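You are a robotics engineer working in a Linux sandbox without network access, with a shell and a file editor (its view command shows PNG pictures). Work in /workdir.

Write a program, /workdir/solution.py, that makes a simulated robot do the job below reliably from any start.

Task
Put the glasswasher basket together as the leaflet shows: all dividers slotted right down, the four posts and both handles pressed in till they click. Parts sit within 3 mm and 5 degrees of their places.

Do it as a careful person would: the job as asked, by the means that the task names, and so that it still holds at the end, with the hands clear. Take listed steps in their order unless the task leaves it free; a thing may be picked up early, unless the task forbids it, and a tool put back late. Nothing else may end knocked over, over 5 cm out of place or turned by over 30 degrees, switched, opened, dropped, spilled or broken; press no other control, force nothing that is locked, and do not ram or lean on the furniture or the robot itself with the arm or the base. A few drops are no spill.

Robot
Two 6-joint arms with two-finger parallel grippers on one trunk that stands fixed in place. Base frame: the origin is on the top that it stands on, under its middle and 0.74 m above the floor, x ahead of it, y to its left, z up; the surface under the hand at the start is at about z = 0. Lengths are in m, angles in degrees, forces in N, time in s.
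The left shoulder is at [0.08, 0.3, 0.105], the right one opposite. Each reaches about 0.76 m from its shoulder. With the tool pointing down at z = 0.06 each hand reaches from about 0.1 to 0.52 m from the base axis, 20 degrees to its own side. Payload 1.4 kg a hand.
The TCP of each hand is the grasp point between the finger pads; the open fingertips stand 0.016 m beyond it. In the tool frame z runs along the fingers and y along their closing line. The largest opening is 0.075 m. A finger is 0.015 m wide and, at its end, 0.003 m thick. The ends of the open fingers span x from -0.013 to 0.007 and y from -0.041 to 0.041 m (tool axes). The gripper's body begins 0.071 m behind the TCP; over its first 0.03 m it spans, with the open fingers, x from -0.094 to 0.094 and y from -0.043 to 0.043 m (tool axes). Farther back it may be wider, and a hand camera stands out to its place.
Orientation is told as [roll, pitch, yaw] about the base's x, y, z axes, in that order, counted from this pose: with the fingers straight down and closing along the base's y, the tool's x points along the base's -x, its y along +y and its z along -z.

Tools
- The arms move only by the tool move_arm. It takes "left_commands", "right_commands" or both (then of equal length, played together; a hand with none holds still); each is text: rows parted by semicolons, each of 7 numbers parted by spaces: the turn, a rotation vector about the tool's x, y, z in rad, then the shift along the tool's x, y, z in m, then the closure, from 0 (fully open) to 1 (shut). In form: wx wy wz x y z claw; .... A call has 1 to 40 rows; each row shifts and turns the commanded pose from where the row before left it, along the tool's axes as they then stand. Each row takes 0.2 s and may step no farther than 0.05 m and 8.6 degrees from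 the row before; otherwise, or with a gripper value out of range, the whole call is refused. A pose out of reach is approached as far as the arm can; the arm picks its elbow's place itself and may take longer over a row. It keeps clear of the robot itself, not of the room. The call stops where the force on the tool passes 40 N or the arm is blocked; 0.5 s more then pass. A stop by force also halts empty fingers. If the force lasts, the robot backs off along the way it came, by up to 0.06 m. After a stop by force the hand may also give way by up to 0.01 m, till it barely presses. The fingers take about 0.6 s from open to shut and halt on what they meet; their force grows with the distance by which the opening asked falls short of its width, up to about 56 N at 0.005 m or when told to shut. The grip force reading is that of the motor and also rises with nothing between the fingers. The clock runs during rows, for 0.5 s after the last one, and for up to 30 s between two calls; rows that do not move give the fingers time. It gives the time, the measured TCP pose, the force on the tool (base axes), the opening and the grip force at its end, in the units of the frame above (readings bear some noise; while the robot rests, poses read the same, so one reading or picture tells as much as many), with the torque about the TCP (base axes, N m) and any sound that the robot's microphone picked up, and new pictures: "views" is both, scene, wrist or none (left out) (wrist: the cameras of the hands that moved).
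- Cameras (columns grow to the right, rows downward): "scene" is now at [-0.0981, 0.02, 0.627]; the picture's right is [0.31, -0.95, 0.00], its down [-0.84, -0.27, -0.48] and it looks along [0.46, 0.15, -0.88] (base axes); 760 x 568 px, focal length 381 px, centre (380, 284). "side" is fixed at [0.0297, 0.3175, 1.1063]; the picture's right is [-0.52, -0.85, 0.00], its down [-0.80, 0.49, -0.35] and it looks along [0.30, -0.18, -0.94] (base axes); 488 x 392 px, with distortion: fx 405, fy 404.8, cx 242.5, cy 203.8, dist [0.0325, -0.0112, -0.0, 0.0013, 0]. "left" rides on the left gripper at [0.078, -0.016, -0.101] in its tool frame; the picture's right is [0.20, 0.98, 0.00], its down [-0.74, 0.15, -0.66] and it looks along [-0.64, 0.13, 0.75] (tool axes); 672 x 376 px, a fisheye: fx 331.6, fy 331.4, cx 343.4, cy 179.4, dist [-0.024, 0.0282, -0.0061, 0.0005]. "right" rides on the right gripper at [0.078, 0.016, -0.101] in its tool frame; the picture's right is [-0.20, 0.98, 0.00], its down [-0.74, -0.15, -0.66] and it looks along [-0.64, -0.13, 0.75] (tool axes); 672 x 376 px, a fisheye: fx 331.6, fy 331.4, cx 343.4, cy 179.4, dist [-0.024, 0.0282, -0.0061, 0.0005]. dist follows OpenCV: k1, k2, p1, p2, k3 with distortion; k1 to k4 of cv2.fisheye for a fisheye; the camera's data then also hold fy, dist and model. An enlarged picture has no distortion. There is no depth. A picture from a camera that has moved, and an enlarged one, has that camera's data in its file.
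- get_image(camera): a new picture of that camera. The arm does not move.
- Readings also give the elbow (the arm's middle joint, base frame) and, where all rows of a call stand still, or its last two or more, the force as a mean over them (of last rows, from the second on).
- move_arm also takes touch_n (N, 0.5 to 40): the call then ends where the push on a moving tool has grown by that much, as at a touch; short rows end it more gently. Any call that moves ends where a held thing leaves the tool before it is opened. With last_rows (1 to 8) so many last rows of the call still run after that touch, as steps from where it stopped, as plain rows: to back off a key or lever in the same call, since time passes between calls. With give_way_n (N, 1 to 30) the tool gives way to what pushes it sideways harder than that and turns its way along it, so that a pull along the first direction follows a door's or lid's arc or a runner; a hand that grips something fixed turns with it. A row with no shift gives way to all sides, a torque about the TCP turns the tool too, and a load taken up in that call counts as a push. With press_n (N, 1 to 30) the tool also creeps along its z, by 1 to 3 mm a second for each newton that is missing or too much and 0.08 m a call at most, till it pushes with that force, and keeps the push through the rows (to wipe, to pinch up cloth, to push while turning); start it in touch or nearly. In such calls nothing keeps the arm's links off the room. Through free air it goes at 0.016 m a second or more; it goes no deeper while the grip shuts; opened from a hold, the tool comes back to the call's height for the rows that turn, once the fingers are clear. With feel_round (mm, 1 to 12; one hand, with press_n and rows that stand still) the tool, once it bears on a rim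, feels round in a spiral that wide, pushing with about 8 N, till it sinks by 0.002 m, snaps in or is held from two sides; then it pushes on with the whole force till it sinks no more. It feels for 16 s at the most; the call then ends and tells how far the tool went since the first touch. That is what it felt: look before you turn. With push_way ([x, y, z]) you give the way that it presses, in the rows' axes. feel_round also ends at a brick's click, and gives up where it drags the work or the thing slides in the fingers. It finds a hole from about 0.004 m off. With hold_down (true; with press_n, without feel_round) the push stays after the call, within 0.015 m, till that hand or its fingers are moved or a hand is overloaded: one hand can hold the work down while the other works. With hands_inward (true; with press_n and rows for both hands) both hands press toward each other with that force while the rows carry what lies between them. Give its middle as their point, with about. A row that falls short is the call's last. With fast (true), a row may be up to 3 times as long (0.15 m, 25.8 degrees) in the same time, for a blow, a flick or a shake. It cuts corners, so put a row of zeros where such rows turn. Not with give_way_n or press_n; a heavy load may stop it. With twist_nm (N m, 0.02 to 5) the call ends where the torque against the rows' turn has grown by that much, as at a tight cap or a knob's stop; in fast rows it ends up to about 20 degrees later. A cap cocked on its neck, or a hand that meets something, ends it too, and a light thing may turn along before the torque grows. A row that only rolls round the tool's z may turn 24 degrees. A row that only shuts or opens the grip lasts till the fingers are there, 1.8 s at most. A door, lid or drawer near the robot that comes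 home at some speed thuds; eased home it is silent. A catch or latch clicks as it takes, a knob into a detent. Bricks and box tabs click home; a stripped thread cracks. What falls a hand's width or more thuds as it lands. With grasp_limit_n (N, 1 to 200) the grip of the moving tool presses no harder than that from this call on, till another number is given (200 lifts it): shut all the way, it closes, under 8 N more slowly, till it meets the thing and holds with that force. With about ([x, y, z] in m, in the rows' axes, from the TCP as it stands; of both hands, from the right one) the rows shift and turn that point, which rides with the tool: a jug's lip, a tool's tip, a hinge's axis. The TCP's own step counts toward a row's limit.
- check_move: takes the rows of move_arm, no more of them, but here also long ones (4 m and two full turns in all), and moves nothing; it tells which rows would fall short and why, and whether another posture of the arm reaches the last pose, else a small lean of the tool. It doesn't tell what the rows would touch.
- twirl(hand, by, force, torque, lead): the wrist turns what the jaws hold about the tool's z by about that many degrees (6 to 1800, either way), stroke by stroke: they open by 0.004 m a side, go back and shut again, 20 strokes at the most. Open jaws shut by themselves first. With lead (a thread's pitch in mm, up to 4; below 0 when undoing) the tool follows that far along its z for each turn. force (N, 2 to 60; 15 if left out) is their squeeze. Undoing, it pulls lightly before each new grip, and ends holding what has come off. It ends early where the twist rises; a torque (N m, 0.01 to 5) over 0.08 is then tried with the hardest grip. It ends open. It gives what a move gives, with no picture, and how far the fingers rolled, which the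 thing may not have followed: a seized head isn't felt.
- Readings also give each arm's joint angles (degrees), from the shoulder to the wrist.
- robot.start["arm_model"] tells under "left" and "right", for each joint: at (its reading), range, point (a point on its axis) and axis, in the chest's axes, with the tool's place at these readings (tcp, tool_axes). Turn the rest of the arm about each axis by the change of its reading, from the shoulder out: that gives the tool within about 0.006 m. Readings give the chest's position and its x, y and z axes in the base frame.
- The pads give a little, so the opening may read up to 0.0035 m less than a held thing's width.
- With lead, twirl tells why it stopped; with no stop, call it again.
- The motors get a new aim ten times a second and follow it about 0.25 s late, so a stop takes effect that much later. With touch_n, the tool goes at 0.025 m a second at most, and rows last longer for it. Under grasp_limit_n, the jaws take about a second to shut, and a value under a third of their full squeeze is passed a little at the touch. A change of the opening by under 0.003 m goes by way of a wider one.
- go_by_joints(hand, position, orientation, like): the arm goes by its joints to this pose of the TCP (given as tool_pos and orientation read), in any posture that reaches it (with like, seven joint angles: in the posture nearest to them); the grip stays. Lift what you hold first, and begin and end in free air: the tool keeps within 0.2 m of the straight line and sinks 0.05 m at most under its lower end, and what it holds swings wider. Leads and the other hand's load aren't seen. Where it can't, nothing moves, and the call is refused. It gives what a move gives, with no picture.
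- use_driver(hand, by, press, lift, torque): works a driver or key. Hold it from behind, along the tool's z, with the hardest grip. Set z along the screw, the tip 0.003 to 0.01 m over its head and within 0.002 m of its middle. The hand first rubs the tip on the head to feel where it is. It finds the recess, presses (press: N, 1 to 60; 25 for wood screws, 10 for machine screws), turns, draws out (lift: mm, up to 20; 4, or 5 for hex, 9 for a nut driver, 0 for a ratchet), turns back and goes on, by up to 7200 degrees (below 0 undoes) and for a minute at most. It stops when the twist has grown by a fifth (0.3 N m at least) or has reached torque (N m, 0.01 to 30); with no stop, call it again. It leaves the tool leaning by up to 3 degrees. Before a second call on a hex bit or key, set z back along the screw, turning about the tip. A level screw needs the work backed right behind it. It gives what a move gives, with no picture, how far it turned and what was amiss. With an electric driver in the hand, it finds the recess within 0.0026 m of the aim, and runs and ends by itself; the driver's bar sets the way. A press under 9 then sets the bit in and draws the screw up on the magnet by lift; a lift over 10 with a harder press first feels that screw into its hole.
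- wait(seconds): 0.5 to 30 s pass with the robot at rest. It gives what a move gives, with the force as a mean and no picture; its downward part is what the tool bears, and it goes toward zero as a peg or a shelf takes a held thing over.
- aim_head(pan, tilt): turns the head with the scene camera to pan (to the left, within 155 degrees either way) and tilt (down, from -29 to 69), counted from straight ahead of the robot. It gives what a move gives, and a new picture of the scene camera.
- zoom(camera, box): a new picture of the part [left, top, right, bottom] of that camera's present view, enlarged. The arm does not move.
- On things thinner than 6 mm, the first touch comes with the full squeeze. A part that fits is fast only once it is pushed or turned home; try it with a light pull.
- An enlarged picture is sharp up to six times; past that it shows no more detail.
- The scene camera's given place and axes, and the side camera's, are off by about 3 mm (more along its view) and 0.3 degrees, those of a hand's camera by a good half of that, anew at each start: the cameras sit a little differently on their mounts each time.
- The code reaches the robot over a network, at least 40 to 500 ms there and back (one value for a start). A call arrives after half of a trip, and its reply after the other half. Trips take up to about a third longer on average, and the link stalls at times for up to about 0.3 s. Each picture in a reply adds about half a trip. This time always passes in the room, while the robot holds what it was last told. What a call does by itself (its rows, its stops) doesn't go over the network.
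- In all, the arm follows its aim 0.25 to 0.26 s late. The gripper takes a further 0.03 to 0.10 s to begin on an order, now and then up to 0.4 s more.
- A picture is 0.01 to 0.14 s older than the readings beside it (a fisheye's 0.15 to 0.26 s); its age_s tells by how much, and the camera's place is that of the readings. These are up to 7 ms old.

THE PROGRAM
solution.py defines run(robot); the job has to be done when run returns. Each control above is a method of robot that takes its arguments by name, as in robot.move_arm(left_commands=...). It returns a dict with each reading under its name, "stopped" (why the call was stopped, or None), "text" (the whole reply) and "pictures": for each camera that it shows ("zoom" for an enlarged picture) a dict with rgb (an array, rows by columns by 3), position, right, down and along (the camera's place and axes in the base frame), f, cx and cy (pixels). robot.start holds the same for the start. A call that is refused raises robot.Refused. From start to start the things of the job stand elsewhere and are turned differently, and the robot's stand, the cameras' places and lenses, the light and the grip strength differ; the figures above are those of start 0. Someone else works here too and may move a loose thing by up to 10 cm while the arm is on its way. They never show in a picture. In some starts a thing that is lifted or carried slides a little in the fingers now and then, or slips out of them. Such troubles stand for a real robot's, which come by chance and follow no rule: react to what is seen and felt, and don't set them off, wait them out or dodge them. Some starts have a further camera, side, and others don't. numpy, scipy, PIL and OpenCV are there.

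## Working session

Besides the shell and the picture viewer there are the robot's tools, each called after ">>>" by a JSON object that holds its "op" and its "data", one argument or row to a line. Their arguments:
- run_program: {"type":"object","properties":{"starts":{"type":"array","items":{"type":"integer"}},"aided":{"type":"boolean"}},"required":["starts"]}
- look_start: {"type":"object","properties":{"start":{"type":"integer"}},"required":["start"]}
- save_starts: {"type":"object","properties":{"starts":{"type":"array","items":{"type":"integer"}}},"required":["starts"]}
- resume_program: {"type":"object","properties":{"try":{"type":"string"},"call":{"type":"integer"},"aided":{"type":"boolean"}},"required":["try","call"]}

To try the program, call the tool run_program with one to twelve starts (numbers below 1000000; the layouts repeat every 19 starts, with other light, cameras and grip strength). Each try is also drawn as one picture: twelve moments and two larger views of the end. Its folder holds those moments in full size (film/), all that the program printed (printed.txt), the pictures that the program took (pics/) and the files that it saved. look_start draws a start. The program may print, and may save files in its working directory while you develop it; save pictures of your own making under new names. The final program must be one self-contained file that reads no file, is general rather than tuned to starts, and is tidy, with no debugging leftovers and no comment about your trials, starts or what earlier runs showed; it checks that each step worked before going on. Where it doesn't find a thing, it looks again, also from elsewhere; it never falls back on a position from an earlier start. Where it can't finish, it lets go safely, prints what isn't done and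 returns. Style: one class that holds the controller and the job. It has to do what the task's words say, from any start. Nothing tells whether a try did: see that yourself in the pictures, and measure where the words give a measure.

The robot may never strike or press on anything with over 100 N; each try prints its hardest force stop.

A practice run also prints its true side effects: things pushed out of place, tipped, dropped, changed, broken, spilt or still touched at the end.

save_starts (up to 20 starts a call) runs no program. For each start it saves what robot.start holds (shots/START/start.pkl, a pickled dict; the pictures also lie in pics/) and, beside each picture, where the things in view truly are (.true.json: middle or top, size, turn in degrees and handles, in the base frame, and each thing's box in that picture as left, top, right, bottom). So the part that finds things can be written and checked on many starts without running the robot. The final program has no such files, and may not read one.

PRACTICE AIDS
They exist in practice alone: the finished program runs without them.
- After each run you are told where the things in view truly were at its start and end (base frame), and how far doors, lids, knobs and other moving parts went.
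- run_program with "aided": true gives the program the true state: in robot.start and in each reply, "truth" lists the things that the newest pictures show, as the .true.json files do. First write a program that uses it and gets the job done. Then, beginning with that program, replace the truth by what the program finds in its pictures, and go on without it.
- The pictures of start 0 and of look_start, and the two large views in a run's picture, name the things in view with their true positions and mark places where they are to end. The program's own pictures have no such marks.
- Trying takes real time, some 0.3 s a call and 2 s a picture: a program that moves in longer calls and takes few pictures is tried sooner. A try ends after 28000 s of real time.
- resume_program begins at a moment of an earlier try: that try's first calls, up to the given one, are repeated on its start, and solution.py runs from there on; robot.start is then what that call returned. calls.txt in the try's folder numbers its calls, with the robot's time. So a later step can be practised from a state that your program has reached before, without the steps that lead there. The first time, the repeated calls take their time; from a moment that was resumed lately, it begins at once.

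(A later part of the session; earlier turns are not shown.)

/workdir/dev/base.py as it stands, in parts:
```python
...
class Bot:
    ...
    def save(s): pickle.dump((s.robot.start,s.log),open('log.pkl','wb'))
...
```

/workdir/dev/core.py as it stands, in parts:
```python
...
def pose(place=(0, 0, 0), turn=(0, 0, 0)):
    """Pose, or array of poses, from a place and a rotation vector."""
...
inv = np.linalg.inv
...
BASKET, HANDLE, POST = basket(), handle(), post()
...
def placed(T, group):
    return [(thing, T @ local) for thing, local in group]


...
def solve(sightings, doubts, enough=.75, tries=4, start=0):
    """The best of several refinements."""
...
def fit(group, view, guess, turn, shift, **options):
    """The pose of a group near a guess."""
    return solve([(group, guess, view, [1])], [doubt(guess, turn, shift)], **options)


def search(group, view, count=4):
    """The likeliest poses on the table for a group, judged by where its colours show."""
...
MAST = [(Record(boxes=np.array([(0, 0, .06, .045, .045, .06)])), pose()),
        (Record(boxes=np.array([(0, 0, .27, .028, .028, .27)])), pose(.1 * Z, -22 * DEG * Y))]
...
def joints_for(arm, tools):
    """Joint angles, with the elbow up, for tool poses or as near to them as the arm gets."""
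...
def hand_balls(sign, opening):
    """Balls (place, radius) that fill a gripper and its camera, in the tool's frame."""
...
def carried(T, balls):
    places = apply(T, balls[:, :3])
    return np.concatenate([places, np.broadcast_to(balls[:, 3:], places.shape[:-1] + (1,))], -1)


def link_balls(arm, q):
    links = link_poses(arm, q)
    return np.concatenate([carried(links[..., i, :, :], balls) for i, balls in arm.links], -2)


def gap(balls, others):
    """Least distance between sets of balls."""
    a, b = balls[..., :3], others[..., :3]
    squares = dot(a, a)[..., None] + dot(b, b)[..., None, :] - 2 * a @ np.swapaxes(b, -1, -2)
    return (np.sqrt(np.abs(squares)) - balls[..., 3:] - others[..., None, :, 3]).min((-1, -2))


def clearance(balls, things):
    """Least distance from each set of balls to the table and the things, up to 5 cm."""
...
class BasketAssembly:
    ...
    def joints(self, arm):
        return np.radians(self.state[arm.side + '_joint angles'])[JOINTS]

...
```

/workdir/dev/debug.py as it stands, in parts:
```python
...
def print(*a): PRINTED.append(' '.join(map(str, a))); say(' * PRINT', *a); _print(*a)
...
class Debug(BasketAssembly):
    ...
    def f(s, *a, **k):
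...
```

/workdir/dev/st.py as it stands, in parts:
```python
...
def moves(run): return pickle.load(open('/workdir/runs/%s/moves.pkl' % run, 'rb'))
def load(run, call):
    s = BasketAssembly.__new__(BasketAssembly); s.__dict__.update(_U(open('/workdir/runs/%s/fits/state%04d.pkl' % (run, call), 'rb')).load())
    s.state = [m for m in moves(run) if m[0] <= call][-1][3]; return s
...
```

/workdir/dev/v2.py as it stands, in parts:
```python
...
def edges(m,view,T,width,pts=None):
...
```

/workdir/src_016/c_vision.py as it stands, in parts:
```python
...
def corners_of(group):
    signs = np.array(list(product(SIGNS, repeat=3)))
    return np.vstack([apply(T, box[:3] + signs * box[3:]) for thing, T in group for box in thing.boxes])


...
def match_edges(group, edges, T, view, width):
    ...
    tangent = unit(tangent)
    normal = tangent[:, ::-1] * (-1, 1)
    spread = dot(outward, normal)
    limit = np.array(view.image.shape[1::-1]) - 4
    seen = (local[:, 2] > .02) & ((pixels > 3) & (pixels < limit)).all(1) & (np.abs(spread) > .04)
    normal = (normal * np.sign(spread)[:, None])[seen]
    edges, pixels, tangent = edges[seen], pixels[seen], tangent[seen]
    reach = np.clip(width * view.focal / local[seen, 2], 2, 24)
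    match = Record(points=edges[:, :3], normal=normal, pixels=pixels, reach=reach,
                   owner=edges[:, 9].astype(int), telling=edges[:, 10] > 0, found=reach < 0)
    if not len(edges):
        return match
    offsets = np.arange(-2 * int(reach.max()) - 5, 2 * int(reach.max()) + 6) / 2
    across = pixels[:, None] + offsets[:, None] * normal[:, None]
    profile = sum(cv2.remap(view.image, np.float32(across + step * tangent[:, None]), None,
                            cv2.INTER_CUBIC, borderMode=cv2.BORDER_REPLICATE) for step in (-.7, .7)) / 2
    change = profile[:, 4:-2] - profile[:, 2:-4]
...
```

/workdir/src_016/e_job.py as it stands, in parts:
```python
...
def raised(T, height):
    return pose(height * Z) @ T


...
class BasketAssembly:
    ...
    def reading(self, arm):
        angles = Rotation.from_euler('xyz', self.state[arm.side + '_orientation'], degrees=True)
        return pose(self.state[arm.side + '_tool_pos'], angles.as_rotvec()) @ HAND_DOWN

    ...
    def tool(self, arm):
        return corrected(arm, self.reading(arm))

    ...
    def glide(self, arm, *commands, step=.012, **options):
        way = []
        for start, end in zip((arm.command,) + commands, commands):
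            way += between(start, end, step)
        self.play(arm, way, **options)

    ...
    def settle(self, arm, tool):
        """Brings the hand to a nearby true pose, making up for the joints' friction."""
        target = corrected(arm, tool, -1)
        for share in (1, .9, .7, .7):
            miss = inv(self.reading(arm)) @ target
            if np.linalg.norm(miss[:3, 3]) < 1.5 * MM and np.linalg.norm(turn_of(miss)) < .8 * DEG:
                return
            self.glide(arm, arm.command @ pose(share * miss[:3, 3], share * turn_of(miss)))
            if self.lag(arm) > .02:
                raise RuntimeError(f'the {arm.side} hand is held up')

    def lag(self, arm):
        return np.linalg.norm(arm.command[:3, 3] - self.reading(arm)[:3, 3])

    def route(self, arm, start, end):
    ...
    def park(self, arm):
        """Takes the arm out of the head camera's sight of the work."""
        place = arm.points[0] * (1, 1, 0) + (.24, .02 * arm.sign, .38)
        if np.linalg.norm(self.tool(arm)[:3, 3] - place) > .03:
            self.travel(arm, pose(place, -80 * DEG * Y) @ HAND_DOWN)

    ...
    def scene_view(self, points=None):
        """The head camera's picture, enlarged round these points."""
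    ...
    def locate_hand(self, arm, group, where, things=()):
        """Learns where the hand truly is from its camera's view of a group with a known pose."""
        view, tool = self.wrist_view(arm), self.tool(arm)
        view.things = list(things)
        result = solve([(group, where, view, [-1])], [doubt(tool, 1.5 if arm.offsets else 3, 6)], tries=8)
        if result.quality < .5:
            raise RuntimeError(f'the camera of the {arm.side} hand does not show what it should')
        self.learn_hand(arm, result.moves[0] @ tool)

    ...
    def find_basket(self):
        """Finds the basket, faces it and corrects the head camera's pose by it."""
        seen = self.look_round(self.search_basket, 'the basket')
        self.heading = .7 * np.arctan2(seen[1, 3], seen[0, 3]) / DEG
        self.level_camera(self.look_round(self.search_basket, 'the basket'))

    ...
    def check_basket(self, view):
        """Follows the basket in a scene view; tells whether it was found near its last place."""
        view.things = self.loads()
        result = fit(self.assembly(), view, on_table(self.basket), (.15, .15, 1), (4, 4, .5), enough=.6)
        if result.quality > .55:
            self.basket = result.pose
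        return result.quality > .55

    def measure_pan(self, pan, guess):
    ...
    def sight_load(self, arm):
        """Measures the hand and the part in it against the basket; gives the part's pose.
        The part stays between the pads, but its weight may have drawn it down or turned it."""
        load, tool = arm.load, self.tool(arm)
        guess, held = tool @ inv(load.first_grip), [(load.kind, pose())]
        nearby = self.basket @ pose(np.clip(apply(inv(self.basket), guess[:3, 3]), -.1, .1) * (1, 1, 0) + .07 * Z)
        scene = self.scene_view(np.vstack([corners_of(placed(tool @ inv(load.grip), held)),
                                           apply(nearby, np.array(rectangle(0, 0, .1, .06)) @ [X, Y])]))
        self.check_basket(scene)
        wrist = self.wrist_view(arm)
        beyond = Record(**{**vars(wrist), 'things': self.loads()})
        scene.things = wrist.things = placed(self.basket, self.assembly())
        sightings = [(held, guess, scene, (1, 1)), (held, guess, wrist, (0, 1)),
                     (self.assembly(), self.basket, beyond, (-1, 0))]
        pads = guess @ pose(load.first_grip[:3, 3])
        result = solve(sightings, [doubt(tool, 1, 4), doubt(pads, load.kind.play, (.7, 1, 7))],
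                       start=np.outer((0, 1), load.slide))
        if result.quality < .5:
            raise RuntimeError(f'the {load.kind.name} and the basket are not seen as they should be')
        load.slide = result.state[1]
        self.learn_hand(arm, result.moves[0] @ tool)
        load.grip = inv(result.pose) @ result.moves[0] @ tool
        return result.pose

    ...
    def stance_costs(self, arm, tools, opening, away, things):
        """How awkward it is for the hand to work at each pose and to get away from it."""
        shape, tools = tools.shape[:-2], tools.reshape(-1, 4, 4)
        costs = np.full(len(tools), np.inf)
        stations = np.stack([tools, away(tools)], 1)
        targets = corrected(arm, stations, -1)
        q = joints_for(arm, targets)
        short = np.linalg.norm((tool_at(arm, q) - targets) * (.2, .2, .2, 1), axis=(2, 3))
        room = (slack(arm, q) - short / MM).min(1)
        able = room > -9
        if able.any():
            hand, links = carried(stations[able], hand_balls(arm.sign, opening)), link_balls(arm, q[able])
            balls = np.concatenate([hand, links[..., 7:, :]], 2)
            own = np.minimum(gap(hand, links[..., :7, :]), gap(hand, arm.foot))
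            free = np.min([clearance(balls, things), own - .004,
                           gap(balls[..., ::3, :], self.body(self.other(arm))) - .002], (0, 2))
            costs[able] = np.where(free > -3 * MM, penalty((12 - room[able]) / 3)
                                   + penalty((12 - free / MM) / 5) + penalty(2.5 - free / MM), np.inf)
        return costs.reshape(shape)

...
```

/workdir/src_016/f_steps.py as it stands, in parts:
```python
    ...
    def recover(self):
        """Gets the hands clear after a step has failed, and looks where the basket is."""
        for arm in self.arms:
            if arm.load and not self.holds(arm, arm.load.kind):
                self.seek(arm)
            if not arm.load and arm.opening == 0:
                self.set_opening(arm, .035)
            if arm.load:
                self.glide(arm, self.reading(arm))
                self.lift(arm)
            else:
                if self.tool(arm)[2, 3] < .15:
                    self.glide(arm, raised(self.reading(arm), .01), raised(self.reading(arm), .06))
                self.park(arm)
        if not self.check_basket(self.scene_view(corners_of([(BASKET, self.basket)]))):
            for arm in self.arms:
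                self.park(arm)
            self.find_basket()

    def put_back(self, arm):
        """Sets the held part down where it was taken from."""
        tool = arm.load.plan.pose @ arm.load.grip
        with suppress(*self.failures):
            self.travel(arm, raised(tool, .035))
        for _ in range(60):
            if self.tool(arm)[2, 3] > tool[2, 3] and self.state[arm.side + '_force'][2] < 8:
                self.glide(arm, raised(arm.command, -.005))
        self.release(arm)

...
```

View /workdir/runs/022_start35/film.png

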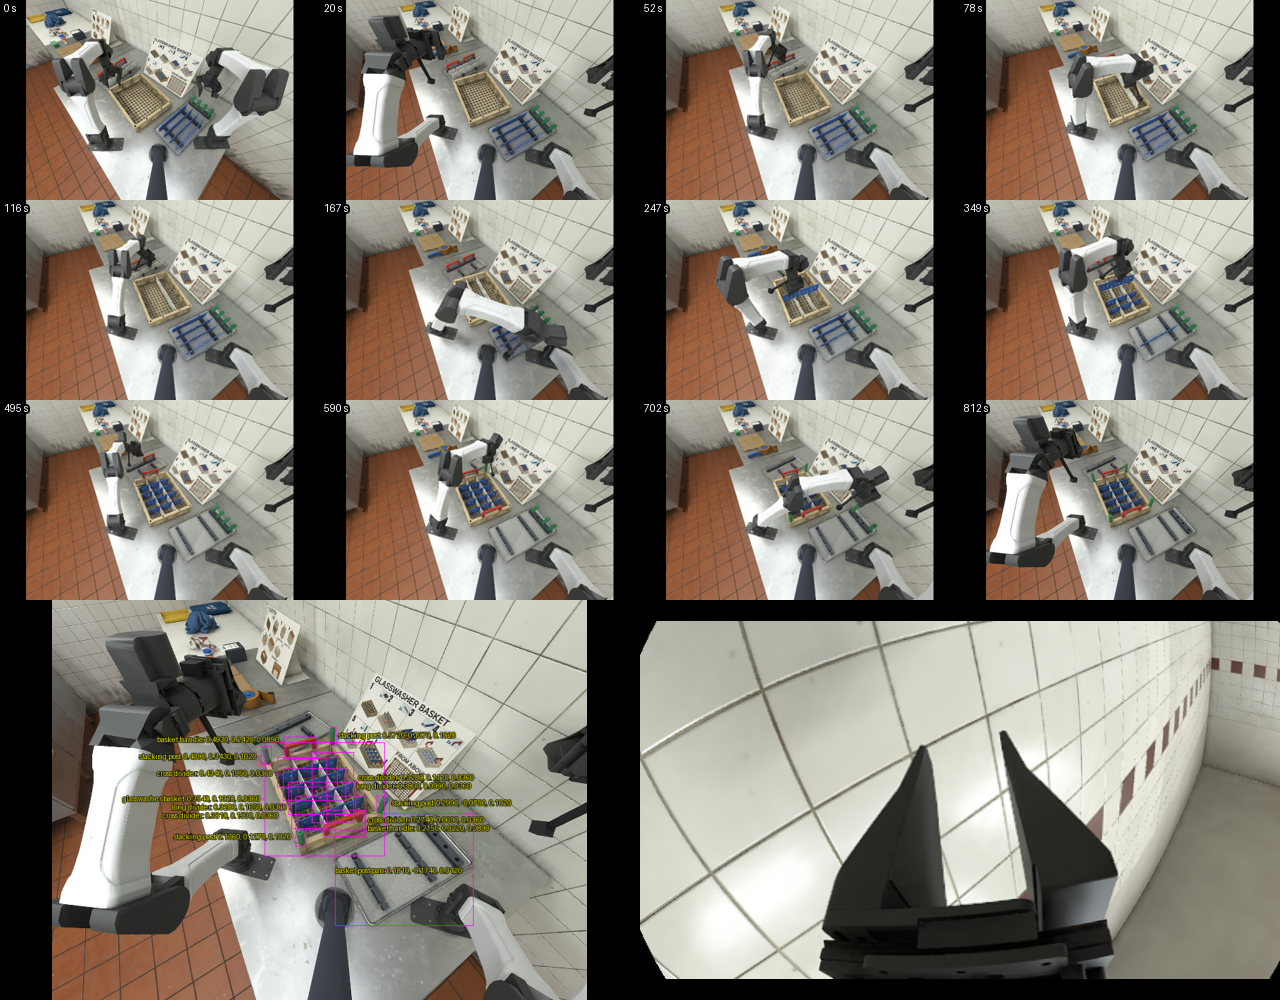

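```bash
cd /workdir/dev && cat st.py | head -30; cat > t6.py <<'E'
from st import *
run='022_start35'
M=moves(run)
job=load(run,sorted(int(f[-8:-4]) for f in __import__('glob').glob(f'/workdir/runs/{run}/fits/state*'))[5])
for n,h,want,st in M:
    if 97<=n<=130 and h=='left' and want[2,3]<.11:
        job.state=st; arm=job.arms[0]; q=joints_for(arm,want)
        hand=carried(want,hand_balls(1,.028)); L=link_balls(arm,q); o=job.arms[1]; ob=np.vstack([o.foot,link_balls(o,job.joints(o))])
        g=lambda a,b:np.linalg.norm(a[:,None,:3]-b[None,:,:3],axis=2)-a[:,None,3]-b[None,:,3]
        G=g(hand,ob); i,j=np.unravel_index(G.argmin(),G.shape); G2=g(L,ob); i2,j2=np.unravel_index(G2.argmin(),G2.shape)
        print(n,'REF' if 'out of reach' in st['text'] else '   ',(want[:3,3]*1e3).round(),'hand-other %.0f'%(G.min()*1e3),(hand_balls(1,.028)[i]*1e3).round(),j,'link-other %.0f'%(G2.min()*1e3),i2,j2,'mast hand %.0f link %.0f'%(clearance(hand+(0,0,0,0),MAST)*1e3,clearance(L[7:],MAST)*1e3))
E
OMP_NUM_THREADS=1 python3 t6.py; cd ..; grep -n -A12 "plan left (-85,53,10)" runs/022_start54/log.txt | cut -c1-190
```

```text
# offline access to snapshots: job = load(run, call)
from core import *
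import core, pickle
np.set_printoptions(precision=2, suppress=True, linewidth=200)
SHAPES = [BASKET, LONG, CROSS, HANDLE, POST] + [k for r in RACKS for k, _ in r]
PLACES = [p for _, ps in STEPS for p in ps]
class _U(pickle.Unpickler):
    def persistent_load(s, n): return (SHAPES + PLACES)[int(n)]
def moves(run): return pickle.load(open('/workdir/runs/%s/moves.pkl' % run, 'rb'))
def load(run, call):
    s = BasketAssembly.__new__(BasketAssembly); s.__dict__.update(_U(open('/workdir/runs/%s/fits/state%04d.pkl' % (run, call), 'rb')).load())
    s.state = [m for m in moves(run) if m[0] <= call][-1][3]; return s
def desc(g): return '(%d,%d,%d)'%(round(g[0,3]*1e3),round(g[2,3]*1e3),round(np.degrees(np.arccos(min(1,-g[2,2])))))
97     [  72. -175.   88.] hand-other 6 [ -3. -16.  14.   2.] 1 link-other 30 15 7 mast hand 25 link 50
98     [  71. -178.   90.] hand-other 6 [ -0. -16.  14.   2.] 1 link-other 30 15 7 mast hand 27 link 50
99     [  71. -179.   93.] hand-other 8 [  3. -16.  14.   2.] 1 link-other 32 15 7 mast hand 29 link 50
101 REF [  79. -189.   70.] hand-other -14 [  3. -16.  14.   2.] 1 link-other 25 15 6 mast hand 35 link 50
109     [  76. -180.   88.] hand-other 4 [ -3. -16.  14.   2.] 1 link-other 30 15 6 mast hand 50 link 50
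110     [  78. -180.   91.] hand-other 5 [ -3. -16.  14.   2.] 1 link-other 33 15 6 mast hand 50 link 50
111     [  79. -181.   95.] hand-other 8 [ -3. -16.  14.   2.] 1 link-other 38 15 6 mast hand 50 link 50
112     [  78. -180.   98.] hand-other 11 [ -3. -16.  14.   2.] 1 link-other 41 15 6 mast hand 50 link 50
114     [  83. -185.   77.] hand-other -5 [ -3. -16.  14.   2.] 1 link-other 31 15 6 mast hand 49 link 50
115 REF [  86. -184.   67.] hand-other -9 [ -3. -16.  14.   2.] 1 link-other 27 15 6 mast hand 47 link 50
124     [  32. -131.   88.] hand-other 36 [-79. -29. -71.  15.] 5 link-other 19 15 6 mast hand 18 link 50
125     [  32. -134.   88.] hand-other 34 [-79. -29. -71.  15.] 5 link-other 19 15 6 mast hand 20 link 50
126     [  32. -135.   88.] hand-other 34 [-79. -29. -71.  15.] 5 link-other 20 15 6 mast hand 20 link 50
128     [  35. -138.   61.] hand-other 18 [-54. -24. -31.  10.] 1 link-other 5 15 6 mast hand 22 link 50
129     [  37. -134.   57.] hand-other 15 [-54. -24. -31.  10.] 1 link-other 5 15 6 mast hand 20 link 50
130     [  38. -133.   57.] hand-other 16 [-54. -24. -31.  10.] 1 link-other 6 15 6 mast hand 19 link 50
140:  plan left (-85,53,10) cost 8.7 [ 103.93 -187.86    3.96] to [-33.8   0.    6. ]  cpu 1.4
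141-  #95 l t=163 n=34 p [  50.4 -120.2  106.4] lag [ 0.82 -1.   -6.32] [ 0.79 -0.61 -0.64] F [0.2, -0.5, 1.3] w 0.0276 q [90. 32. 67. 71. 98. 42.]  
142-   fit 38 cross  q=0.87 [0.87] [587] [-1.1  0.7 -1.5  1.1 13.4  7.4] cpu 0.41
143-  hand [-1.02  3.03  0.51] [ 4.52  9.56 -5.68]
144-  #97 l t=165 n=2 p [  40.8 -128.7   89.5] lag [ 1.15 -1.75 -6.36] [ 0.34 -0.6  -0.33] F [0.1, -0.2, 1.6] w 0.0276 q [92. 34. 67. 69. 98. 41.]  
145-   fit 39 cross  q=0.84 [0.84] [613] [-0.1  0.1  0.   0.   0.7  0.2] cpu 0.07
146-  hand [-1.04  3.14  0.47] [ 5.03  9.98 -5.92]
147-  #99 l t=166 n=3 p [  41.7 -133.4   64.1] lag [ 3.12 -1.66 -7.54] [ 0.56 -0.62 -0.07] F [-0.2, -1.5, 1.1] w 0.0276 q [92. 35. 72. 63. 98. 41.]  
148-  #100 l t=168 n=1 p [  42.6 -133.2   60.7] lag [ 3.78 -1.89 -5.19] [ 0.29 -0.38  0.05] F [-0.2, 2.9, 0.0] w 0.0276 q [92. 35. 72. 63. 98. 41.]  
149-  #101 l t=169 n=1 p [  43.  -133.2   60.7] lag [ 3.94 -2.06 -3.64] [ 0.12 -0.22  0.15] F [-0.4, 1.8, -0.4] w 0.0276 q [92. 35. 72. 63. 98. 41.]  
150-  #102 l t=170 n=1 p [  43.5 -133.1   60.9] lag [ 3.73 -2.33 -2.29] [ 0.01 -0.13  0.18] F [-0.6, 0.9, 0.3] w 0.0276 q [92. 35. 72. 63. 98. 41.]  
151-  #103 l t=172 n=0 p [  42.8 -133.8   61.1] lag [ 4.42 -1.61 -2.49] [ 0.14 -0.28  0.12] F [-0.1, 2.1, 0.9] w 0.0027 q [92. 35. 72. 62. 98. 41.]  
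152-lift #103 left
```

```bash
cd /workdir/dev && cat > bump.py <<'E'
# when did pans / basket / leaflet move (aided runs)
from st import *
import sys,re
for run in sys.argv[1:]:
    last={}; out=[]
    steps=[(int(m[2]),m[1]) for m in (re.match(r'(\w+) #(\d+)',l) for l in open(f'/workdir/runs/{run}/log.txt')) if m]
    for n,h,want,st in moves(run):
        for t in st.get('truth') or []:
            if 'pan' in t['name'] or t['name'].startswith('glass'):
                c=np.array(t.get('middle',t.get('centre')))
                if t['name'] in last and np.abs(c-last[t['name']]).max()>.0015: out.append('#%d %s %s %s'%(n,[s for k,s in steps if k<n][-1],t['name'][-10:],((c-last[t['name']])*1e3).round()))
                if t['name'] not in last or np.abs(c-last[t['name']]).max()>.0015: last[t['name']]=c
    print(run,' | '.join(out))
E
OMP_NUM_THREADS=1 python3 bump.py $(cd ../runs; ls -d 022_* 020_*); cd ..; ls *.sh dev/*.sh
```

```text
020_start123456 
020_start2026 #68 install handle pan [ 0. -2.  0.] | #96 fetch t post pan [ 0. -2.  0.] | #192 fetch t post pan [ 0. -2.  0.]
020_start23 
020_start24 
020_start25 #368 press_home her basket [-2. -1.  0.]
020_start28 
020_start34 #32 fetch handle pan [0. 2. 0.] | #191 fetch t post pan [ 0. -3.  0.] | #351 lift t post pan [-2.  0.  0.]
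020_start35 #70 fetch handle pan [1. 2. 0.] | #175 fetch t post pan [-1. -2.  0.]
020_start37 
020_start4321 
020_start500009 #65 fetch handle pan [ 0. -5.  0.] | #290 lift t post pan [-2. -1.  0.] | #317 press_home her basket [-2.  0.  0.]
020_start77777 #325 press_home her basket [ 0. -2.  0.]
022_start34 #35 fetch handle pan [0. 2. 0.] | #168 fetch t post pan [ 0. -2.  0.]
022_start35 #295 fetch handle pan [2. 3. 0.]
022_start4321 #347 press_home her basket [-2.  0.  0.]
022_start54 #37 fetch handle pan [1. 2. 0.] | #71 fetch handle pan [2. 2. 0.] | #138 fetch t post pan [3. 2. 0.]
brief.sh
build.sh
show.shls: cannot access 'dev/*.sh': No such file or directory
```

```bash
cd /workdir && grep -B9 -A3 "#138 " runs/022_start54/log.txt | cut -c1-170; echo; grep -B9 -A3 "#295 " runs/022_start35/log.txt | cut -c1-170; echo; grep -B8 -A3 "#65 " runs/020_start500009/log.txt | cut -c1-170
```

```text
  #130 l t=217 n=1 p [ 206.2 -112.3   87.5] lag [ 4.6   1.25 -7.23] [ 0.56 -0.06  0.37] F [-0.8, -0.6, 1.7] w 0.0276 q [71. 31. 73. 59. 96. 20.]  
  #131 l t=218 n=1 p [ 206.1 -110.9   85.6] lag [ 5.37  0.93 -4.66] [ 0.19 -0.09  0.32] F [1.2, -2.3, 1.7] w 0.0276 q [71. 31. 74. 59. 96. 20.]  
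  #132 l t=219 n=1 p [ 207.9 -110.3   85.6] lag [ 4.32  0.43 -2.68] [-0.07 -0.17  0.11] F [0.0, -0.9, 1.2] w 0.0276 q [71. 31. 74. 59. 96. 20.]  
   fit 54 cross  q=0.81 [0.81] [746] [-0.1 -0.   0.3  1.1 -1.7 -0. ] cpu 0.10
  hand [-0.57  3.07  0.02] [-0.61  9.09 -4.62]
  #134 l t=221 n=3 p [ 214.7 -116.6   66.8] lag [ 3.14  1.76 -7.92] [ 0.52  0.36 -0.15] F [-0.2, -0.4, 1.4] w 0.0276 q [70. 32. 77. 54. 96. 20.]  
  #135 l t=222 n=1 p [ 213.9 -113.7   60.9] lag [ 2.77  0.11 -6.74] [ 0.45  0.46 -0.11] F [-0.1, -0.7, 1.0] w 0.0276 q [70. 32. 78. 53. 96. 19.]  
  #136 l t=223 n=1 p [ 213.7 -113.8   59.1] lag [ 2.64 -0.88 -4.5 ] [ 0.23  0.51 -0.13] F [-2.1, 2.7, -0.4] w 0.0276 q [70. 32. 78. 53. 96. 19.]  
  #137 l t=224 n=1 p [ 213.8 -114.3   59. ] lag [ 2.37 -1.41 -2.69] [ 0.07  0.57 -0.14] F [-1.9, 4.9, -1.0] w 0.0276 q [70. 32. 78. 53. 96. 19.]  
  #138 l t=226 n=0 p [ 212.6 -115.6   59. ] lag [ 3.56 -0.09 -2.7 ] [ 0.52  0.2  -0.06] F [-1.1, 2.9, 0.2] w 0.0028 q [70. 32. 78. 53. 96. 20.]  
lift #138 left
  #139 l t=228 n=6 p [ 213.3 -115.4   99.7] lag [ 2.86 -0.27  1.6 ] [ 0.23  0.08 -0.09] F [-1.5, 3.8, -1.5] w 0.0028 q [70. 32. 68. 63. 96. 19.]  
install #139 left 
  #140 l t=233 n=18 p [386.4 148.5 153.2] lag [ 3.03 -0.18  4.52] [-0.97 -0.88 -0.45] F [1.7, 0.1, 0.4] w 0.0028 q [ 25.  14.  82.  69.  85. -25.]  

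  hand [-1.42  1.44  1.91] [-1.77  5.72 -5.82]
  #288 l t=496 n=2 p [690.  390.2 102.8] lag [-1.13  2.88 -9.26] [-0.19  0.33 -0.54] F [1.1, 0.2, 1.5] w 0.0300 q [-18.  54.  52.  21.  44. -31.]  
  #289 l t=498 n=1 p [689.1 391.2  96.9] lag [-1.66  1.74 -8.28] [-0.33  0.35 -0.44] F [-1.2, 0.2, 0.8] w 0.0300 q [-18.  54.  52.  20.  44. -31.]  
   fit 120 handle q=0.79 [0.79] [238] [-0.   0.1  0.  -0.1 -0.2 -0. ] cpu 0.05
  hand [-1.36  1.49  1.9 ] [-1.88  5.54 -5.71]
  #291 l t=499 n=3 p [700.2 377.9  72.8] lag [ 4.59  0.19 -1.97] [-0.07 -0.54  0.4 ] F [-7.3, -0.9, -0.5] w 0.0300 q [-16.  58.  50.  19.  44. -31.]  
  #292 l t=501 n=1 p [707.7 378.8  78.7] lag [ 2.86 -1.85 -2.13] [ 0.01 -0.    0.47] F [-7.1, -2.7, 0.1] w 0.0300 q [-16.  59.  48.  18.  45. -30.]  
  #293 l t=502 n=1 p [708.3 377.3  78.7] lag [ 1.55 -1.9  -1.84] [0.06 0.34 0.59] F [1.9, 1.2, 1.1] w 0.0300 q [-16.  59.  48.  18.  45. -30.]  
  #294 l t=503 n=1 p [708.1 377.4  77.7] lag [ 0.61 -2.51 -0.54] [0.06 0.31 0.26] F [-5.0, -1.6, -0.4] w 0.0300 q [-16.  59.  48.  18.  45. -29.]  
  #295 l t=505 n=0 p [707.9 376.9  77.8] lag [ 0.81 -1.99 -0.65] [0.34 0.07 0.18] F [-1.6, 0.2, 0.4] w 0.0132 q [-16.  59.  48.  18.  46. -29.]  
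lift #295 left
  #296 l t=507 n=6 p [708.5 376.5 126.3] lag [ 0.2  -1.58 -4.16] [0.04 0.6  0.  ] F [-8.8, -2.5, -1.5] w 0.0132 q [-16.  59.  37.  29.  46. -29.]  
install #296 left 
  #297 l t=515 n=34 p [183.6  62.8 167.2] lag [-3.35 -2.    2.88] [-1.05 -0.14 -0.97] F [0.7, -1.4, 1.5] w 0.0132 q [ 76. -48. 146.  19. 114.   8.]  

  #59 l t=102 n=14 p [346.4 284.6 104.2] lag [-3.05 -0.54 -4.32] [0.6  1.22 0.2 ] F [-0.9, 0.9, 0.8] w 0.0276 q [  4.  -6. 115.  50.  92.   3.]  
   fit 23 long d q=0.84 [0.84] [506] [ 1.2 -0.4 -0.6 -0.1  0.8  0.3] cpu 0.05
  hand [-1.99 -0.91  2.38] [3.43 3.53 2.26]
  #61 l t=103 n=2 p [339.  282.7  82.5] lag [ 0.66  0.28 -4.66] [0.7  0.16 0.3 ] F [-0.3, 1.2, 2.0] w 0.0276 q [  5.  -5. 118.  48.  94.   4.]  
  #62 l t=105 n=1 p [342.6 283.4  81.5] lag [ 0.81  0.15 -4.02] [ 0.34 -0.08  0.23] F [0.0, 0.0, 1.1] w 0.0276 q [  6.  -4. 118.  47.  95.   4.]  
   fit 24 long d q=0.84 [0.84] [466] [ 0.1  0.2 -0.1  0.1 -0.4  0. ] cpu 0.04
  hand [-2.15 -0.75  2.49] [3.35 3.08 2.18]
  #64 l t=106 n=3 p [351.9 282.7  55.5] lag [ 0.77  1.61 -4.5 ] [0.3  0.31 0.06] F [-1.1, 0.3, 1.8] w 0.0276 q [  6.  -2. 122.  40.  95.   4.]  
  #65 l t=108 n=0 p [351.9 284.5  54.6] lag [ 0.77 -0.19 -3.61] [-0.09  0.12 -0.08] F [-0.7, -0.3, 1.1] w 0.0028 q [  5.  -2. 122.  40.  95.   4.]  
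lift #65 left
  #66 l t=110 n=4 p [349.4 284.5  73.1] lag [ 3.27 -0.19  7.89] [-0.22 -1.17 -0.11] F [0.4, -0.8, -3.2] w 0.0028 q [  5.  -2. 118.  46.  95.   4.]  
install #66 left 
  #67 l t=117 n=31 p [308.2  13.8 149.8] lag [ 0.18 -1.65 -1.4 ] [-0.35  0.21 -0.31] F [0.4, 0.0, 1.4] w 0.0028 q [ 49.  18.  77.  71.  78. -46.]  
```

```bash
cd /workdir && awk '/plan left \(-66,68,65\)/{f=1} f{print} /^release/&&f{c++} c==1{exit}' runs/022_start54/log.txt | cut -c1-200
```

```text
  plan left (-66,68,65) cost 14.5 [759.62 344.34   5.4 ] to [-177.    0.   56.]  cpu 0.5
  #262 l t=429 n=21 p [693.5 395.7 116. ] lag [ 2.04  3.67 -1.94] [ 0.25 -0.39 -0.24] F [-5.6, -2.7, -1.1] w 0.0301 q [-18.  56.  43.  28.  43. -31.]  
   fit 109 handle q=0.84 [0.84] [234] [ 0.3 -0.3 -0.4  2.   1.9  3.8] cpu 0.08
  hand [-1.39  1.34  2.12] [-3.73 -1.91 -8.09]
  #264 l t=431 n=2 p [693.2 399.4  93.7] lag [1.31 3.76 3.91] [ 0.66 -0.82 -0.19] F [4.4, 1.5, 0.2] w 0.0301 q [-18.  57.  47.  24.  43. -32.]  
  #265 l t=432 n=1 p [692.9 399.3  92.3] lag [ 0.77  3.82 10.56] [ 0.89 -1.23 -0.13] F [6.2, 2.0, -0.2] w 0.0301 q [-18.  57.  48.  23.  43. -32.]  
  #266 l t=433 n=1 p [692.7 399.6  93.1] lag [ 0.47  3.53 14.82] [ 0.96 -1.3  -0.04] F [6.4, 1.7, 0.6] w 0.0301 q [-18.  56.  48.  23.  43. -32.]  
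  #267 l t=434 n=1 p [692.3 399.6  93.3] lag [ 0.52  3.33 19.12] [ 1.1  -1.47  0.04] F [1.2, -1.2, -2.5] w 0.0301 q [-18.  56.  48.  23.  43. -32.]  
   fit 110 handle q=0.85 [0.85] [249] [ 0.   0.1 -0.1  1.1  0.2  0.7] cpu 0.07
  hand [-1.36  1.4   2.2 ] [-3.52 -1.86 -9.35]
  #269 l t=436 n=3 p [711.8 389.6 109.6] lag [-0.75 -0.3  -7.56] [-0.12  1.27  0.5 ] F [1.5, 0.8, 2.4] w 0.0301 q [-17.  59.  41.  24.  44. -32.]  
  #270 l t=438 n=3 p [708.9 386.5  86.5] lag [ 0.26 -0.72 -8.61] [-0.24  1.27  0.59] F [-1.7, -0.2, 1.6] w 0.0301 q [-17.  60.  43.  23.  45. -31.]  
  #271 l t=439 n=1 p [710.2 385.9  83.2] lag [-0.15 -0.64 -7.98] [-0.11  1.05  0.47] F [-0.4, 0.0, 1.4] w 0.0301 q [-16.  61.  42.  23.  45. -31.]  
  #272 l t=440 n=0 p [709.8 385.3  83. ] lag [ 0.25 -0.04 -7.78] [0.08 0.89 0.42] F [-1.6, 0.0, 1.9] w 0.0128 q [-16.  61.  42.  23.  45. -30.]  
lift #272 left
  #273 l t=443 n=6 p [708.9 385.2 118.6] lag [1.14 0.06 1.62] [ 0.3  -0.09  0.23] F [-9.6, -2.5, -2.5] w 0.0127 q [-16.  64.  27.  36.  45. -30.]  
install #273 left 
  #274 l t=450 n=31 p [183.9  68.9 169.6] lag [-3.19 -3.51  3.13] [-1.12  0.2  -0.69] F [0.8, -1.2, 1.4] w 0.0126 q [ 75. -49. 145.  21. 114.   7.]  
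enter #274 left [-177.    0.   56.]
   fit 111 basket q=0.82 [0.82] [538] [ 0.  -0.  -0.1 -0.2 -0.2 -0.6] cpu 0.15
   fit 112 handle q=0.76 [0.82 0.61 0.85] [130, 88, 425] [-0.9  1.2  3.7  8.5  2.4  9.1] [-2.  -0.6 -0.   2.5  2.5  0.3] cpu 0.18
  hand [-0.7   2.59 -1.54] [  0.25   4.75 -14.76]
  #277 l t=455 n=14 p [171.6  70.1 160. ] lag [ 0.91 -2.39  4.05] [-1.07  0.02  0.22] F [0.1, -0.5, 0.6] w 0.0126 q [ 79. -52. 148.  20. 116.  11.]  
   fit 113 basket q=0.82 [0.82] [599] [ 0.1 -0.1  0.   0.3 -0.2 -0.9] cpu 0.11
   fit 114 handle q=0.82 [0.91 0.69 0.85] [128, 88, 378] [-0.   0.1  0.3  0.3 -0.5  1. ] [-2.2 -0.4  0.   2.8  3.2  0.7] cpu 0.15
  hand [-0.71  2.71 -1.84] [  0.35   3.91 -15.51]
 * align [[-3.1, 1.7, 21.9], [-3.1, 1.2, 19.7]] lean 1.3
  #280 l t=459 n=14 p [172.9  67.9 158.1] lag [-0.01 -2.01  4.88] [-1.13  0.03  0.28] F [0.9, -0.9, 2.6] w 0.0126 q [ 78. -52. 150.  18. 116.  11.]  
   fit 115 basket q=0.82 [0.82] [592] [ 0.1 -0.1 -0.  -0.   0.  -0.9] cpu 0.15
   fit 116 handle q=0.77 [0.84 0.68 0.78] [129, 90, 362] [ 0.1 -0.   0.2  0.  -0.9  0.2] [-1.9 -0.4  0.1  2.7  3.   0.4] cpu 0.17
  hand [-0.85  2.68 -2.  ] [ -0.24   3.26 -15.63]
 * align [[0.7, -0.0, 19.8], [0.7, -0.3, 19.6]] lean 0.4
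  #283 l t=464 n=12 p [172.4  68.2 151.9] lag [ 0.41 -1.58 -2.  ] [-0.31  0.15  0.11] F [-1.2, 1.5, 4.8] w 0.0126 q [ 79. -53. 152.  16. 116.  11.]  
   fit 117 basket q=0.84 [0.84] [642] [ 0.1 -0.1  0.2 -0.1 -0.5 -1. ] cpu 0.12
   fit 118 handle q=0.75 [0.82 0.66 0.78] [115, 71, 320] [-0.1 -0.1 -0.  -0.5  0.4  0.2] [-2.  -0.5  0.1  2.6  3.1 -0.8] cpu 0.66
  hand [-0.75  2.55 -1.99] [  0.3    3.17 -15.28]
 * align [[0.6, -0.2, 13.1], [0.6, 0.1, 15.1]] lean 1.0
  #286 l t=468 n=13 p [172.2  67.  147.5] lag [ 0.8  -0.75  2.32] [-0.64  0.1   0.13] F [-0.2, -0.8, 2.0] w 0.0126 q [ 79. -52. 152.  16. 116.  11.]  
   fit 119 basket q=0.82 [0.82] [633] [ 0.1 -0.1  0.   0.   0.  -0.9] cpu 0.16
   fit 120 handle q=0.77 [0.95 0.6  0.76] [92, 65, 313] [-0.1  0.2 -0.   0.4  0.4  0.4] [-1.7 -0.3  0.   2.3  2.9  0. ] cpu 0.65
  hand [-0.69  2.71 -1.96] [  0.8    3.3  -15.81]
 * align [[0.2, 0.7, 8.6], [0.2, 0.8, 7.7]] lean 0.6
press_home #288 left [-177.    0.   56.]
  #289 l t=471 n=3 p [172.2  67.1 140.3] lag [ 0.8  -0.84  1.35] [-0.31  0.17  0.19] F [-1.2, -0.8, 2.9] w 0.0127 q [ 79. -52. 154.  14. 116.  11.]  
  #290 l t=473 n=6 p [171.2  66.9 138.4] lag [ -1.83   9.06 -17.08] [ 4.38  1.07 -0.18] F [-0.1, 0.3, 3.8] w 0.0127 q [ 79. -52. 154.  14. 116.  12.]  
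  #291 l t=475 n=6 p [170.3  67.5 134. ] lag [ -4.87  19.61 -31.95] [ 8.57  1.81 -0.63] F [-0.1, -0.2, 5.9] w 0.0127 q [ 79. -52. 154.  14. 115.  12.]  ['heard: snap']
  #292 l t=477 n=4 p [172.2  68.1 138.2] lag [ 0.8  -1.83  3.43] [-0.29 -0.17  0.14] F [-2.4, 1.1, -0.6] w 0.0127 q [ 78. -52. 154.  14. 116.  12.]  
release #292 left
```

```bash
cd /workdir && cat dev/refit.py; grep -h "fit .* basket" runs/02[02]*/log.txt | python3 -c "
import sys,re,numpy as np
R=[(float(re.search(r'q=([\d.]+)',l)[1]),int(re.search(r'\] \[(\d+)\]',l)[1])) for l in sys.stdin if re.search(r'\] \[(\d+)\]',l)]
R=np.array(R); print(len(R),np.percentile(R[:,0],[0,.1,.5,1,2,5,10,50]),np.percentile(R[:,1],[0,1,10,50]))"; grep -h "fit .*q=.*, .*, " runs/02[02]*/log.txt | python3 -c "
import sys,re,numpy as np
R=[]
for l in sys.stdin:
    m=re.search(r'q=([\d.]+) \[(.*?)\] \[(.*?)\]',l); R.append([float(m[1]),*map(float,m[2].split()),*map(float,m[3].split(','))])
R=np.array(R); np.set_printoptions(precision=2,suppress=True); print(len(R)); print(np.percentile(R,[0,.5,1,5,50],axis=0))"
```

```text
import sys, pickle, glob, json, os, functools
sys.path.insert(0, '/workdir/dev')
import core
from core import *
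np.set_printoptions(precision=2, suppress=True, linewidth=200)
@functools.lru_cache(None)
def picmap(run):
    calls = [l.split() for l in open('/workdir/runs/%s/calls.txt' % run)]
    pics = sorted((f for f in glob.glob('/workdir/runs/%s/pics/*.png' % run) if not os.path.basename(f).startswith('000')), key=lambda f: int(os.path.basename(f).split('_')[0]))
    ns = [int(c[0]) for c in calls if c[-1] in ('zoom', 'aim_head', 'get_image')]
    return dict(zip(ns[::-1], pics[::-1]))
SHAPES = [BASKET, LONG, CROSS, HANDLE, POST] + [k for r in RACKS for k, _ in r]
def image(run, call, gain): return cv2.GaussianBlur(cv2.imread(picmap(run)[call])[:, :, ::-1].astype(np.float32) * gain, (0, 0), .8)
def load(run, n):
    d = Record(**pickle.load(open('/workdir/runs/%s/fits/%03d.pkl' % (run, n), 'rb'))); G = lambda g: [(SHAPES[i], T) for i, T in g]
    d.doubts = [Record(**x) for x in d.doubts]
    d.sightings = [(G(g), T, Record(**{**v, 'things': G(v['things']), 'image': image(run, v['call'], v['gain'])}), n) for g, T, v, n in d.sightings]
    return d
def overlay(view, m, T, scale=1.5):
    im = cv2.resize(np.uint8(np.clip(view.image[:, :, ::-1], 0, 255)), None, fx=scale, fy=scale, interpolation=cv2.INTER_CUBIC)
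    for u, f, e in zip(project(view, apply(T, m.points))[0], m.found, m.error):
        if np.abs(u).max() < 5000:
            cv2.circle(im, tuple(int(a) for a in ((u + .5) * scale - .5) * 16), 18, (0, 255, 0) if f and abs(e) < 1 else (0, 255, 255) if f else (255, 0, 255), -1, cv2.LINE_AA, 4)
    return im
if __name__ == '__main__':
    rows = []
    for a in sys.argv[1:]:
        if '_' in a: run = a; continue
        d = load(run, int(a)); r = solve(d.sightings, d.doubts, d.enough, d.tries); print(a, r.quality, d.quality, r.shares)
        rows += [overlay(s[2], m, T, 1) for s, m, T in zip(d.sightings, r.matches, r.places)]
    rows = [cv2.copyMakeBorder(cv2.resize(x, None, fx=672 / x.shape[1], fy=672 / x.shape[1]), 0, 700, 0, 2, 0)[:520] for x in rows]
    k = min(3, len(rows)); rows += [0 * rows[0]] * (-len(rows) % k)
    cv2.imwrite('/tmp/m.png', np.vstack([np.hstack(rows[i:i + k]) for i in range(0, len(rows), k)]))
1342 [0.44    0.48364 0.53705 0.62    0.65    0.73    0.77    0.86   ] [129.   173.64 353.   628.5 ]
935
[[  0.54   0.18   0.28   0.49  11.    27.    40.  ]
 [  0.59   0.41   0.36   0.57  18.34  40.    68.  ]
 [  0.62   0.5    0.4    0.6   23.    46.    70.  ]
 [  0.69   0.6    0.48   0.68  35.    59.    82.  ]
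 [  0.81   0.88   0.76   0.82  82.    81.   456.  ]]
```

```bash
cd /workdir/dev && cat > mv.py <<'E'
# how do the basket fits score when the basket is not where it is believed
from refit import *
import re
from multiprocessing import Pool
def one(a):
    run,n,seed=a; r=np.random.default_rng(seed); b,j=load(run,n-1),load(run,n)
    ang=r.uniform(0,2*np.pi) if seed%2 else r.integers(4)*np.pi/2+r.normal()*.05; d=r.uniform(.02,.1)
    G,T,v,s=b.sightings[0]; M=T@pose(d*np.array([np.cos(ang),np.sin(ang),0]))@inv(T)
    f=fit(G,v,M@T,(.15,.15,1),(4,4,.5),enough=.6)
    B=f.pose if f.quality>.55 else M@T
    S=list(j.sightings); S[2]=(S[2][0],B,*S[2][2:])
    for k in (0,1): S[k][2].things=placed(B,G)
    g=solve(S,j.doubts,start=getattr(j,'start',0))
    return seed%2,d,np.linalg.norm((B-T)[:2,3]),b.quality,f.quality,g.shares[2],g.quality
if __name__=='__main__':
    jobs=[]
    for f in sorted(glob.glob('/workdir/runs/022*/log.txt')):
        jobs+=[(f.split('/')[-2],int(m[1])) for m in (re.match(r'   fit (\d+) .*q=.*, .*, ',l) for l in open(f)) if m][::3]
    R=np.array(Pool(2).map(one,[(*j,i) for i,j in enumerate(jobs)])); np.save('/tmp/mv.npy',R)
    R=R[R[:,2]>.005]
    for k in (1,0):
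        r=R[R[:,0]==k]; print('random' if k else 'axis',len(r)); print(np.percentile(r[:,4:],[50,75,90,100],axis=0))
E
time OMP_NUM_THREADS=1 python3 mv.py; cd ..; grep "fit .* basket q=0.[45]" runs/02[02]*/log.txt | cut -c6-70
```

```text
random 35
[[0.22 0.14 0.62]
 [0.35 0.25 0.66]
 [0.59 0.52 0.7 ]
 [0.65 0.67 0.85]]
axis 37
[[0.37 0.31 0.63]
 [0.47 0.41 0.67]
 [0.61 0.45 0.72]
 [0.67 0.7  0.75]]
020_start123456/log.txt:   fit 102 basket q=0.52 [0.52] [221] [ 0
020_start123456/log.txt:   fit 104 basket q=0.44 [0.44] [199] [ 0
020_start123456/log.txt:   fit 106 basket q=0.53 [0.53] [218] [ 0
020_start123456/log.txt:   fit 108 basket q=0.51 [0.51] [218] [ 0
020_start123456/log.txt:   fit 110 basket q=0.51 [0.51] [219] [ 0
020_start123456/log.txt:   fit 112 basket q=0.47 [0.47] [216] [ 0
020_start34/log.txt:   fit 100 basket q=0.51 [0.51] [203] [-0.   
022_start34/log.txt:   fit 100 basket q=0.57 [0.57] [185] [-0.   
022_start35/log.txt:   fit 6 basket q=0.54 [0.54] [221] [ 0.7 -1.
real	1m15.954s
user	1m59.260s
sys	0m6.839s
```

```bash
cd /workdir && python3 - <<'E'
import sys; sys.path.insert(0,'/workdir/dev'); from ed import sub
sub('src/c_vision.py', "match = Record(points=edges[:, :3], normal=normal,", "match = Record(points=edges[:, :3], ways=edges[:, 3:6], normal=normal,")
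E
./build.sh; cd dev; cat > mv.py <<'E'
# how do the basket fits score when the basket is not where it is believed
from refit import *
import re
from multiprocessing import Pool
def agree(*ms):
    way=np.hstack([np.abs(m.ways[m.telling]).argmax(1) for m in ms]); hit=np.hstack([m.hit[m.telling] for m in ms])
    return min((hit[way==k].sum()+5)/((way==k).sum()+10) for k in (0,1))
def one(a):
    run,n,seed=a; r=np.random.default_rng(seed); b,j=load(run,n-1),load(run,n)
    ang=r.uniform(0,2*np.pi) if seed%2 else r.integers(4)*np.pi/2+r.normal()*.05; d=r.uniform(.02,.1)*(seed>=0)
    G,T,v,s=b.sightings[0]; out=[]
    for d in (0,d):
        M=T@pose(d*np.array([np.cos(ang),np.sin(ang),0]))@inv(T)
        f=fit(G,v,M@T,(.15,.15,1),(4,4,.5),enough=.6)
        B=f.pose if f.quality>.55 else M@T
        S=list(j.sightings); S[2]=(S[2][0],B,*S[2][2:])
        for k in (0,1): S[k][2].things=placed(B,G)
        g=solve(S,j.doubts,start=getattr(j,'start',0),enough=.6)
        out+=[np.linalg.norm((B-T)[:2,3]),f.quality,g.shares[2],agree(f.matches[0]),agree(g.matches[2]),agree(f.matches[0],g.matches[2])]
    return [seed%2]+out
if __name__=='__main__':
    jobs=[]
    for f in sorted(glob.glob('/workdir/runs/02[02]*/log.txt')):
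        L=open(f).readlines(); k=0
        for a,l in zip(L,L[1:]):
            m=re.match(r'   fit (\d+) .*q=.*\[.* (\S+) *\] \[.*, .*, ',l)
            if m:
                k+=1
                if k%8==0 or float(m[2])<.6 or float(re.search(r'q=(\S+)',a)[1])<.62: jobs.append((f.split('/')[-2],int(m[1])))
    R=np.array(Pool(2).map(one,[(*j,i) for i,j in enumerate(jobs)])); np.save('/tmp/mv.npy',R)
    print('normal',len(R)); print(np.percentile(R[:,2:7],[0,2,10,50],axis=0)); R=R[R[:,7]>.005]
    for k in (1,0):
        r=R[R[:,0]==k]; print('random' if k else 'axis',len(r)); print(np.percentile(r[:,8:],[50,75,90,97,100],axis=0))
E
time OMP_NUM_THREADS=1 python3 mv.py
```

```text
normal 134
[[0.37 0.   0.32 0.05 0.07]
 [0.46 0.04 0.39 0.05 0.07]
 [0.6  0.36 0.49 0.39 0.53]
 [0.83 0.81 0.76 0.75 0.78]]
random 62
[[0.19 0.1  0.11 0.09 0.09]
 [0.34 0.17 0.2  0.15 0.15]
 [0.6  0.44 0.47 0.29 0.25]
 [0.63 0.6  0.5  0.51 0.51]
 [0.69 0.66 0.58 0.66 0.59]]
axis 64
[[0.41 0.29 0.25 0.16 0.19]
 [0.52 0.41 0.4  0.33 0.34]
 [0.65 0.49 0.51 0.49 0.5 ]
 [0.69 0.64 0.56 0.51 0.57]
 [0.77 0.71 0.65 0.62 0.6 ]]
real	1m24.984s
user	2m33.673s
sys	0m6.036s
```

```bash
cd /workdir && python3 - <<'E'
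import numpy as np,glob,re
R=np.load('/tmp/mv.npy'); R=R[R[:,7]>.005]; s=(R[:,8]+R[:,9])/2
N=[]
for f in glob.glob('runs/02[02]*/log.txt'):
    L=open(f).readlines()
    for a,l in zip(L,L[1:]):
        m=re.match(r'   fit (\d+) .*q=.*\[.* (\S+) *\] \[.*, .*, ',l)
        if m and 'basket' in a: N.append((float(m[2])+float(re.search(r'q=(\S+)',a)[1]))/2)
print(np.sort(N)[:12].round(2),len(N))
for t in (.45,.5,.55,.58): print(t,[(s[R[:,0]==k]<t).mean().round(2) for k in (1,0)])
E
```

```text
[0.64 0.65 0.66 0.66 0.67 0.67 0.67 0.67 0.68 0.68 0.68 0.68] 890
0.45 [np.float64(0.9), np.float64(0.78)]
0.5 [np.float64(0.9), np.float64(0.83)]
0.55 [np.float64(0.94), np.float64(0.86)]
0.58 [np.float64(0.94), np.float64(0.94)]
```

```bash
cd /workdir && python3 - <<'E'
import sys; sys.path.insert(0,'/workdir/dev'); from ed import sub
sub('src/c_vision.py', "match = Record(points=edges[:, :3], ways=edges[:, 3:6], normal=normal,", "match = Record(points=edges[:, :3], normal=normal,")
sub('src/e_job.py',
("            hand, links = carried(stations[able], hand_balls(arm.sign, opening)), link_balls(arm, q[able])\n", "            free = np.min("),
"""            hand, as_read = (carried(T[able], hand_balls(arm.sign, opening)) for T in (stations, targets))
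            links, feet = link_balls(arm, q[able]), np.vstack([each.foot for each in self.arms])
            balls = np.concatenate([hand, links[..., 7:, :]], 2)
            own = np.minimum(gap(hand, links[..., :7, :]), gap(as_read, feet))
""",
"""            if self.lag(arm) > .02:
                raise RuntimeError(f'the {arm.side} hand is held up')

    def lag(self, arm):
        return np.linalg.norm(arm.command[:3, 3] - self.reading(arm)[:3, 3])
""", """            lag = (arm.command - self.reading(arm))[:3, 3]
            if np.hypot(*lag[:2]) > .02 or lag[2] < -.02:
                raise RuntimeError(f'the {arm.side} hand is held up')
""",
"""tells whether it was found near its last place.\"\"\"""", """tells how well it shows near its last place.\"\"\"""",
"""            self.basket = result.pose
        return result.quality > .55
""", """            self.basket = result.pose
        return result.quality
""",
"""        self.check_basket(scene)
        wrist""", """        from_above = self.check_basket(scene)
        wrist""",
"""        if result.quality < .5:
            raise RuntimeError(f'the {load.kind.name} and the basket""", """        if result.quality < .5 or (from_above + result.shares[2]) / 2 < .56:
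            raise RuntimeError(f'the {load.kind.name} and the basket""")
sub('src/f_steps.py', ("""            else:
                if self.tool(arm)[2, 3] < .15:""", "    def put_back"),
"""            elif self.tool(arm)[2, 3] < .15:
                self.glide(arm, raised(self.reading(arm), .01), raised(self.reading(arm), .06))
            self.park(arm)
        if self.check_basket(self.scene_view(corners_of([(BASKET, self.basket)]))) < .7:
            self.find_basket()

""")
E
./build.sh debug; sed -n '/def recover/,/def put_back/p' src/f_steps.py; grep -h "inspect" runs/02[02]*/log.txt | python3 -c "
import sys,re,numpy as np,collections
D=collections.defaultdict(list)
for l in sys.stdin:
    m=re.search(r'inspect (\D+) \d (.*)',l)
    D[m[1]].append(99 if 'None' in m[2] else np.abs(eval(m[2])).max())
for k,v in D.items(): print(k,len(v),np.sort(v)[-8:])"
```

```text
    def recover(self):
        """Gets the hands clear after a step has failed, and looks where the basket is."""
        for arm in self.arms:
            if arm.load and not self.holds(arm, arm.load.kind):
                self.seek(arm)
            if not arm.load and arm.opening == 0:
                self.set_opening(arm, .035)
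            if arm.load:
                self.glide(arm, self.reading(arm))
                self.lift(arm)
            elif self.tool(arm)[2, 3] < .15:
                self.glide(arm, raised(self.reading(arm), .01), raised(self.reading(arm), .06))
            self.park(arm)
        if self.check_basket(self.scene_view(corners_of([(BASKET, self.basket)]))) < .7:
            self.find_basket()

    def put_back(self, arm):
long divider 62 [1.1 1.2 1.2 1.2 1.3 1.3 1.3 1.5]
cross divider 127 [1.  1.  1.  1.  1.1 1.2 1.3 1.5]
handle 60 [0.8 0.8 0.8 0.8 0.8 1.1 1.1 1.1]
post 120 [0.5 0.5 0.5 0.5 0.5 0.5 0.6 0.6]
```

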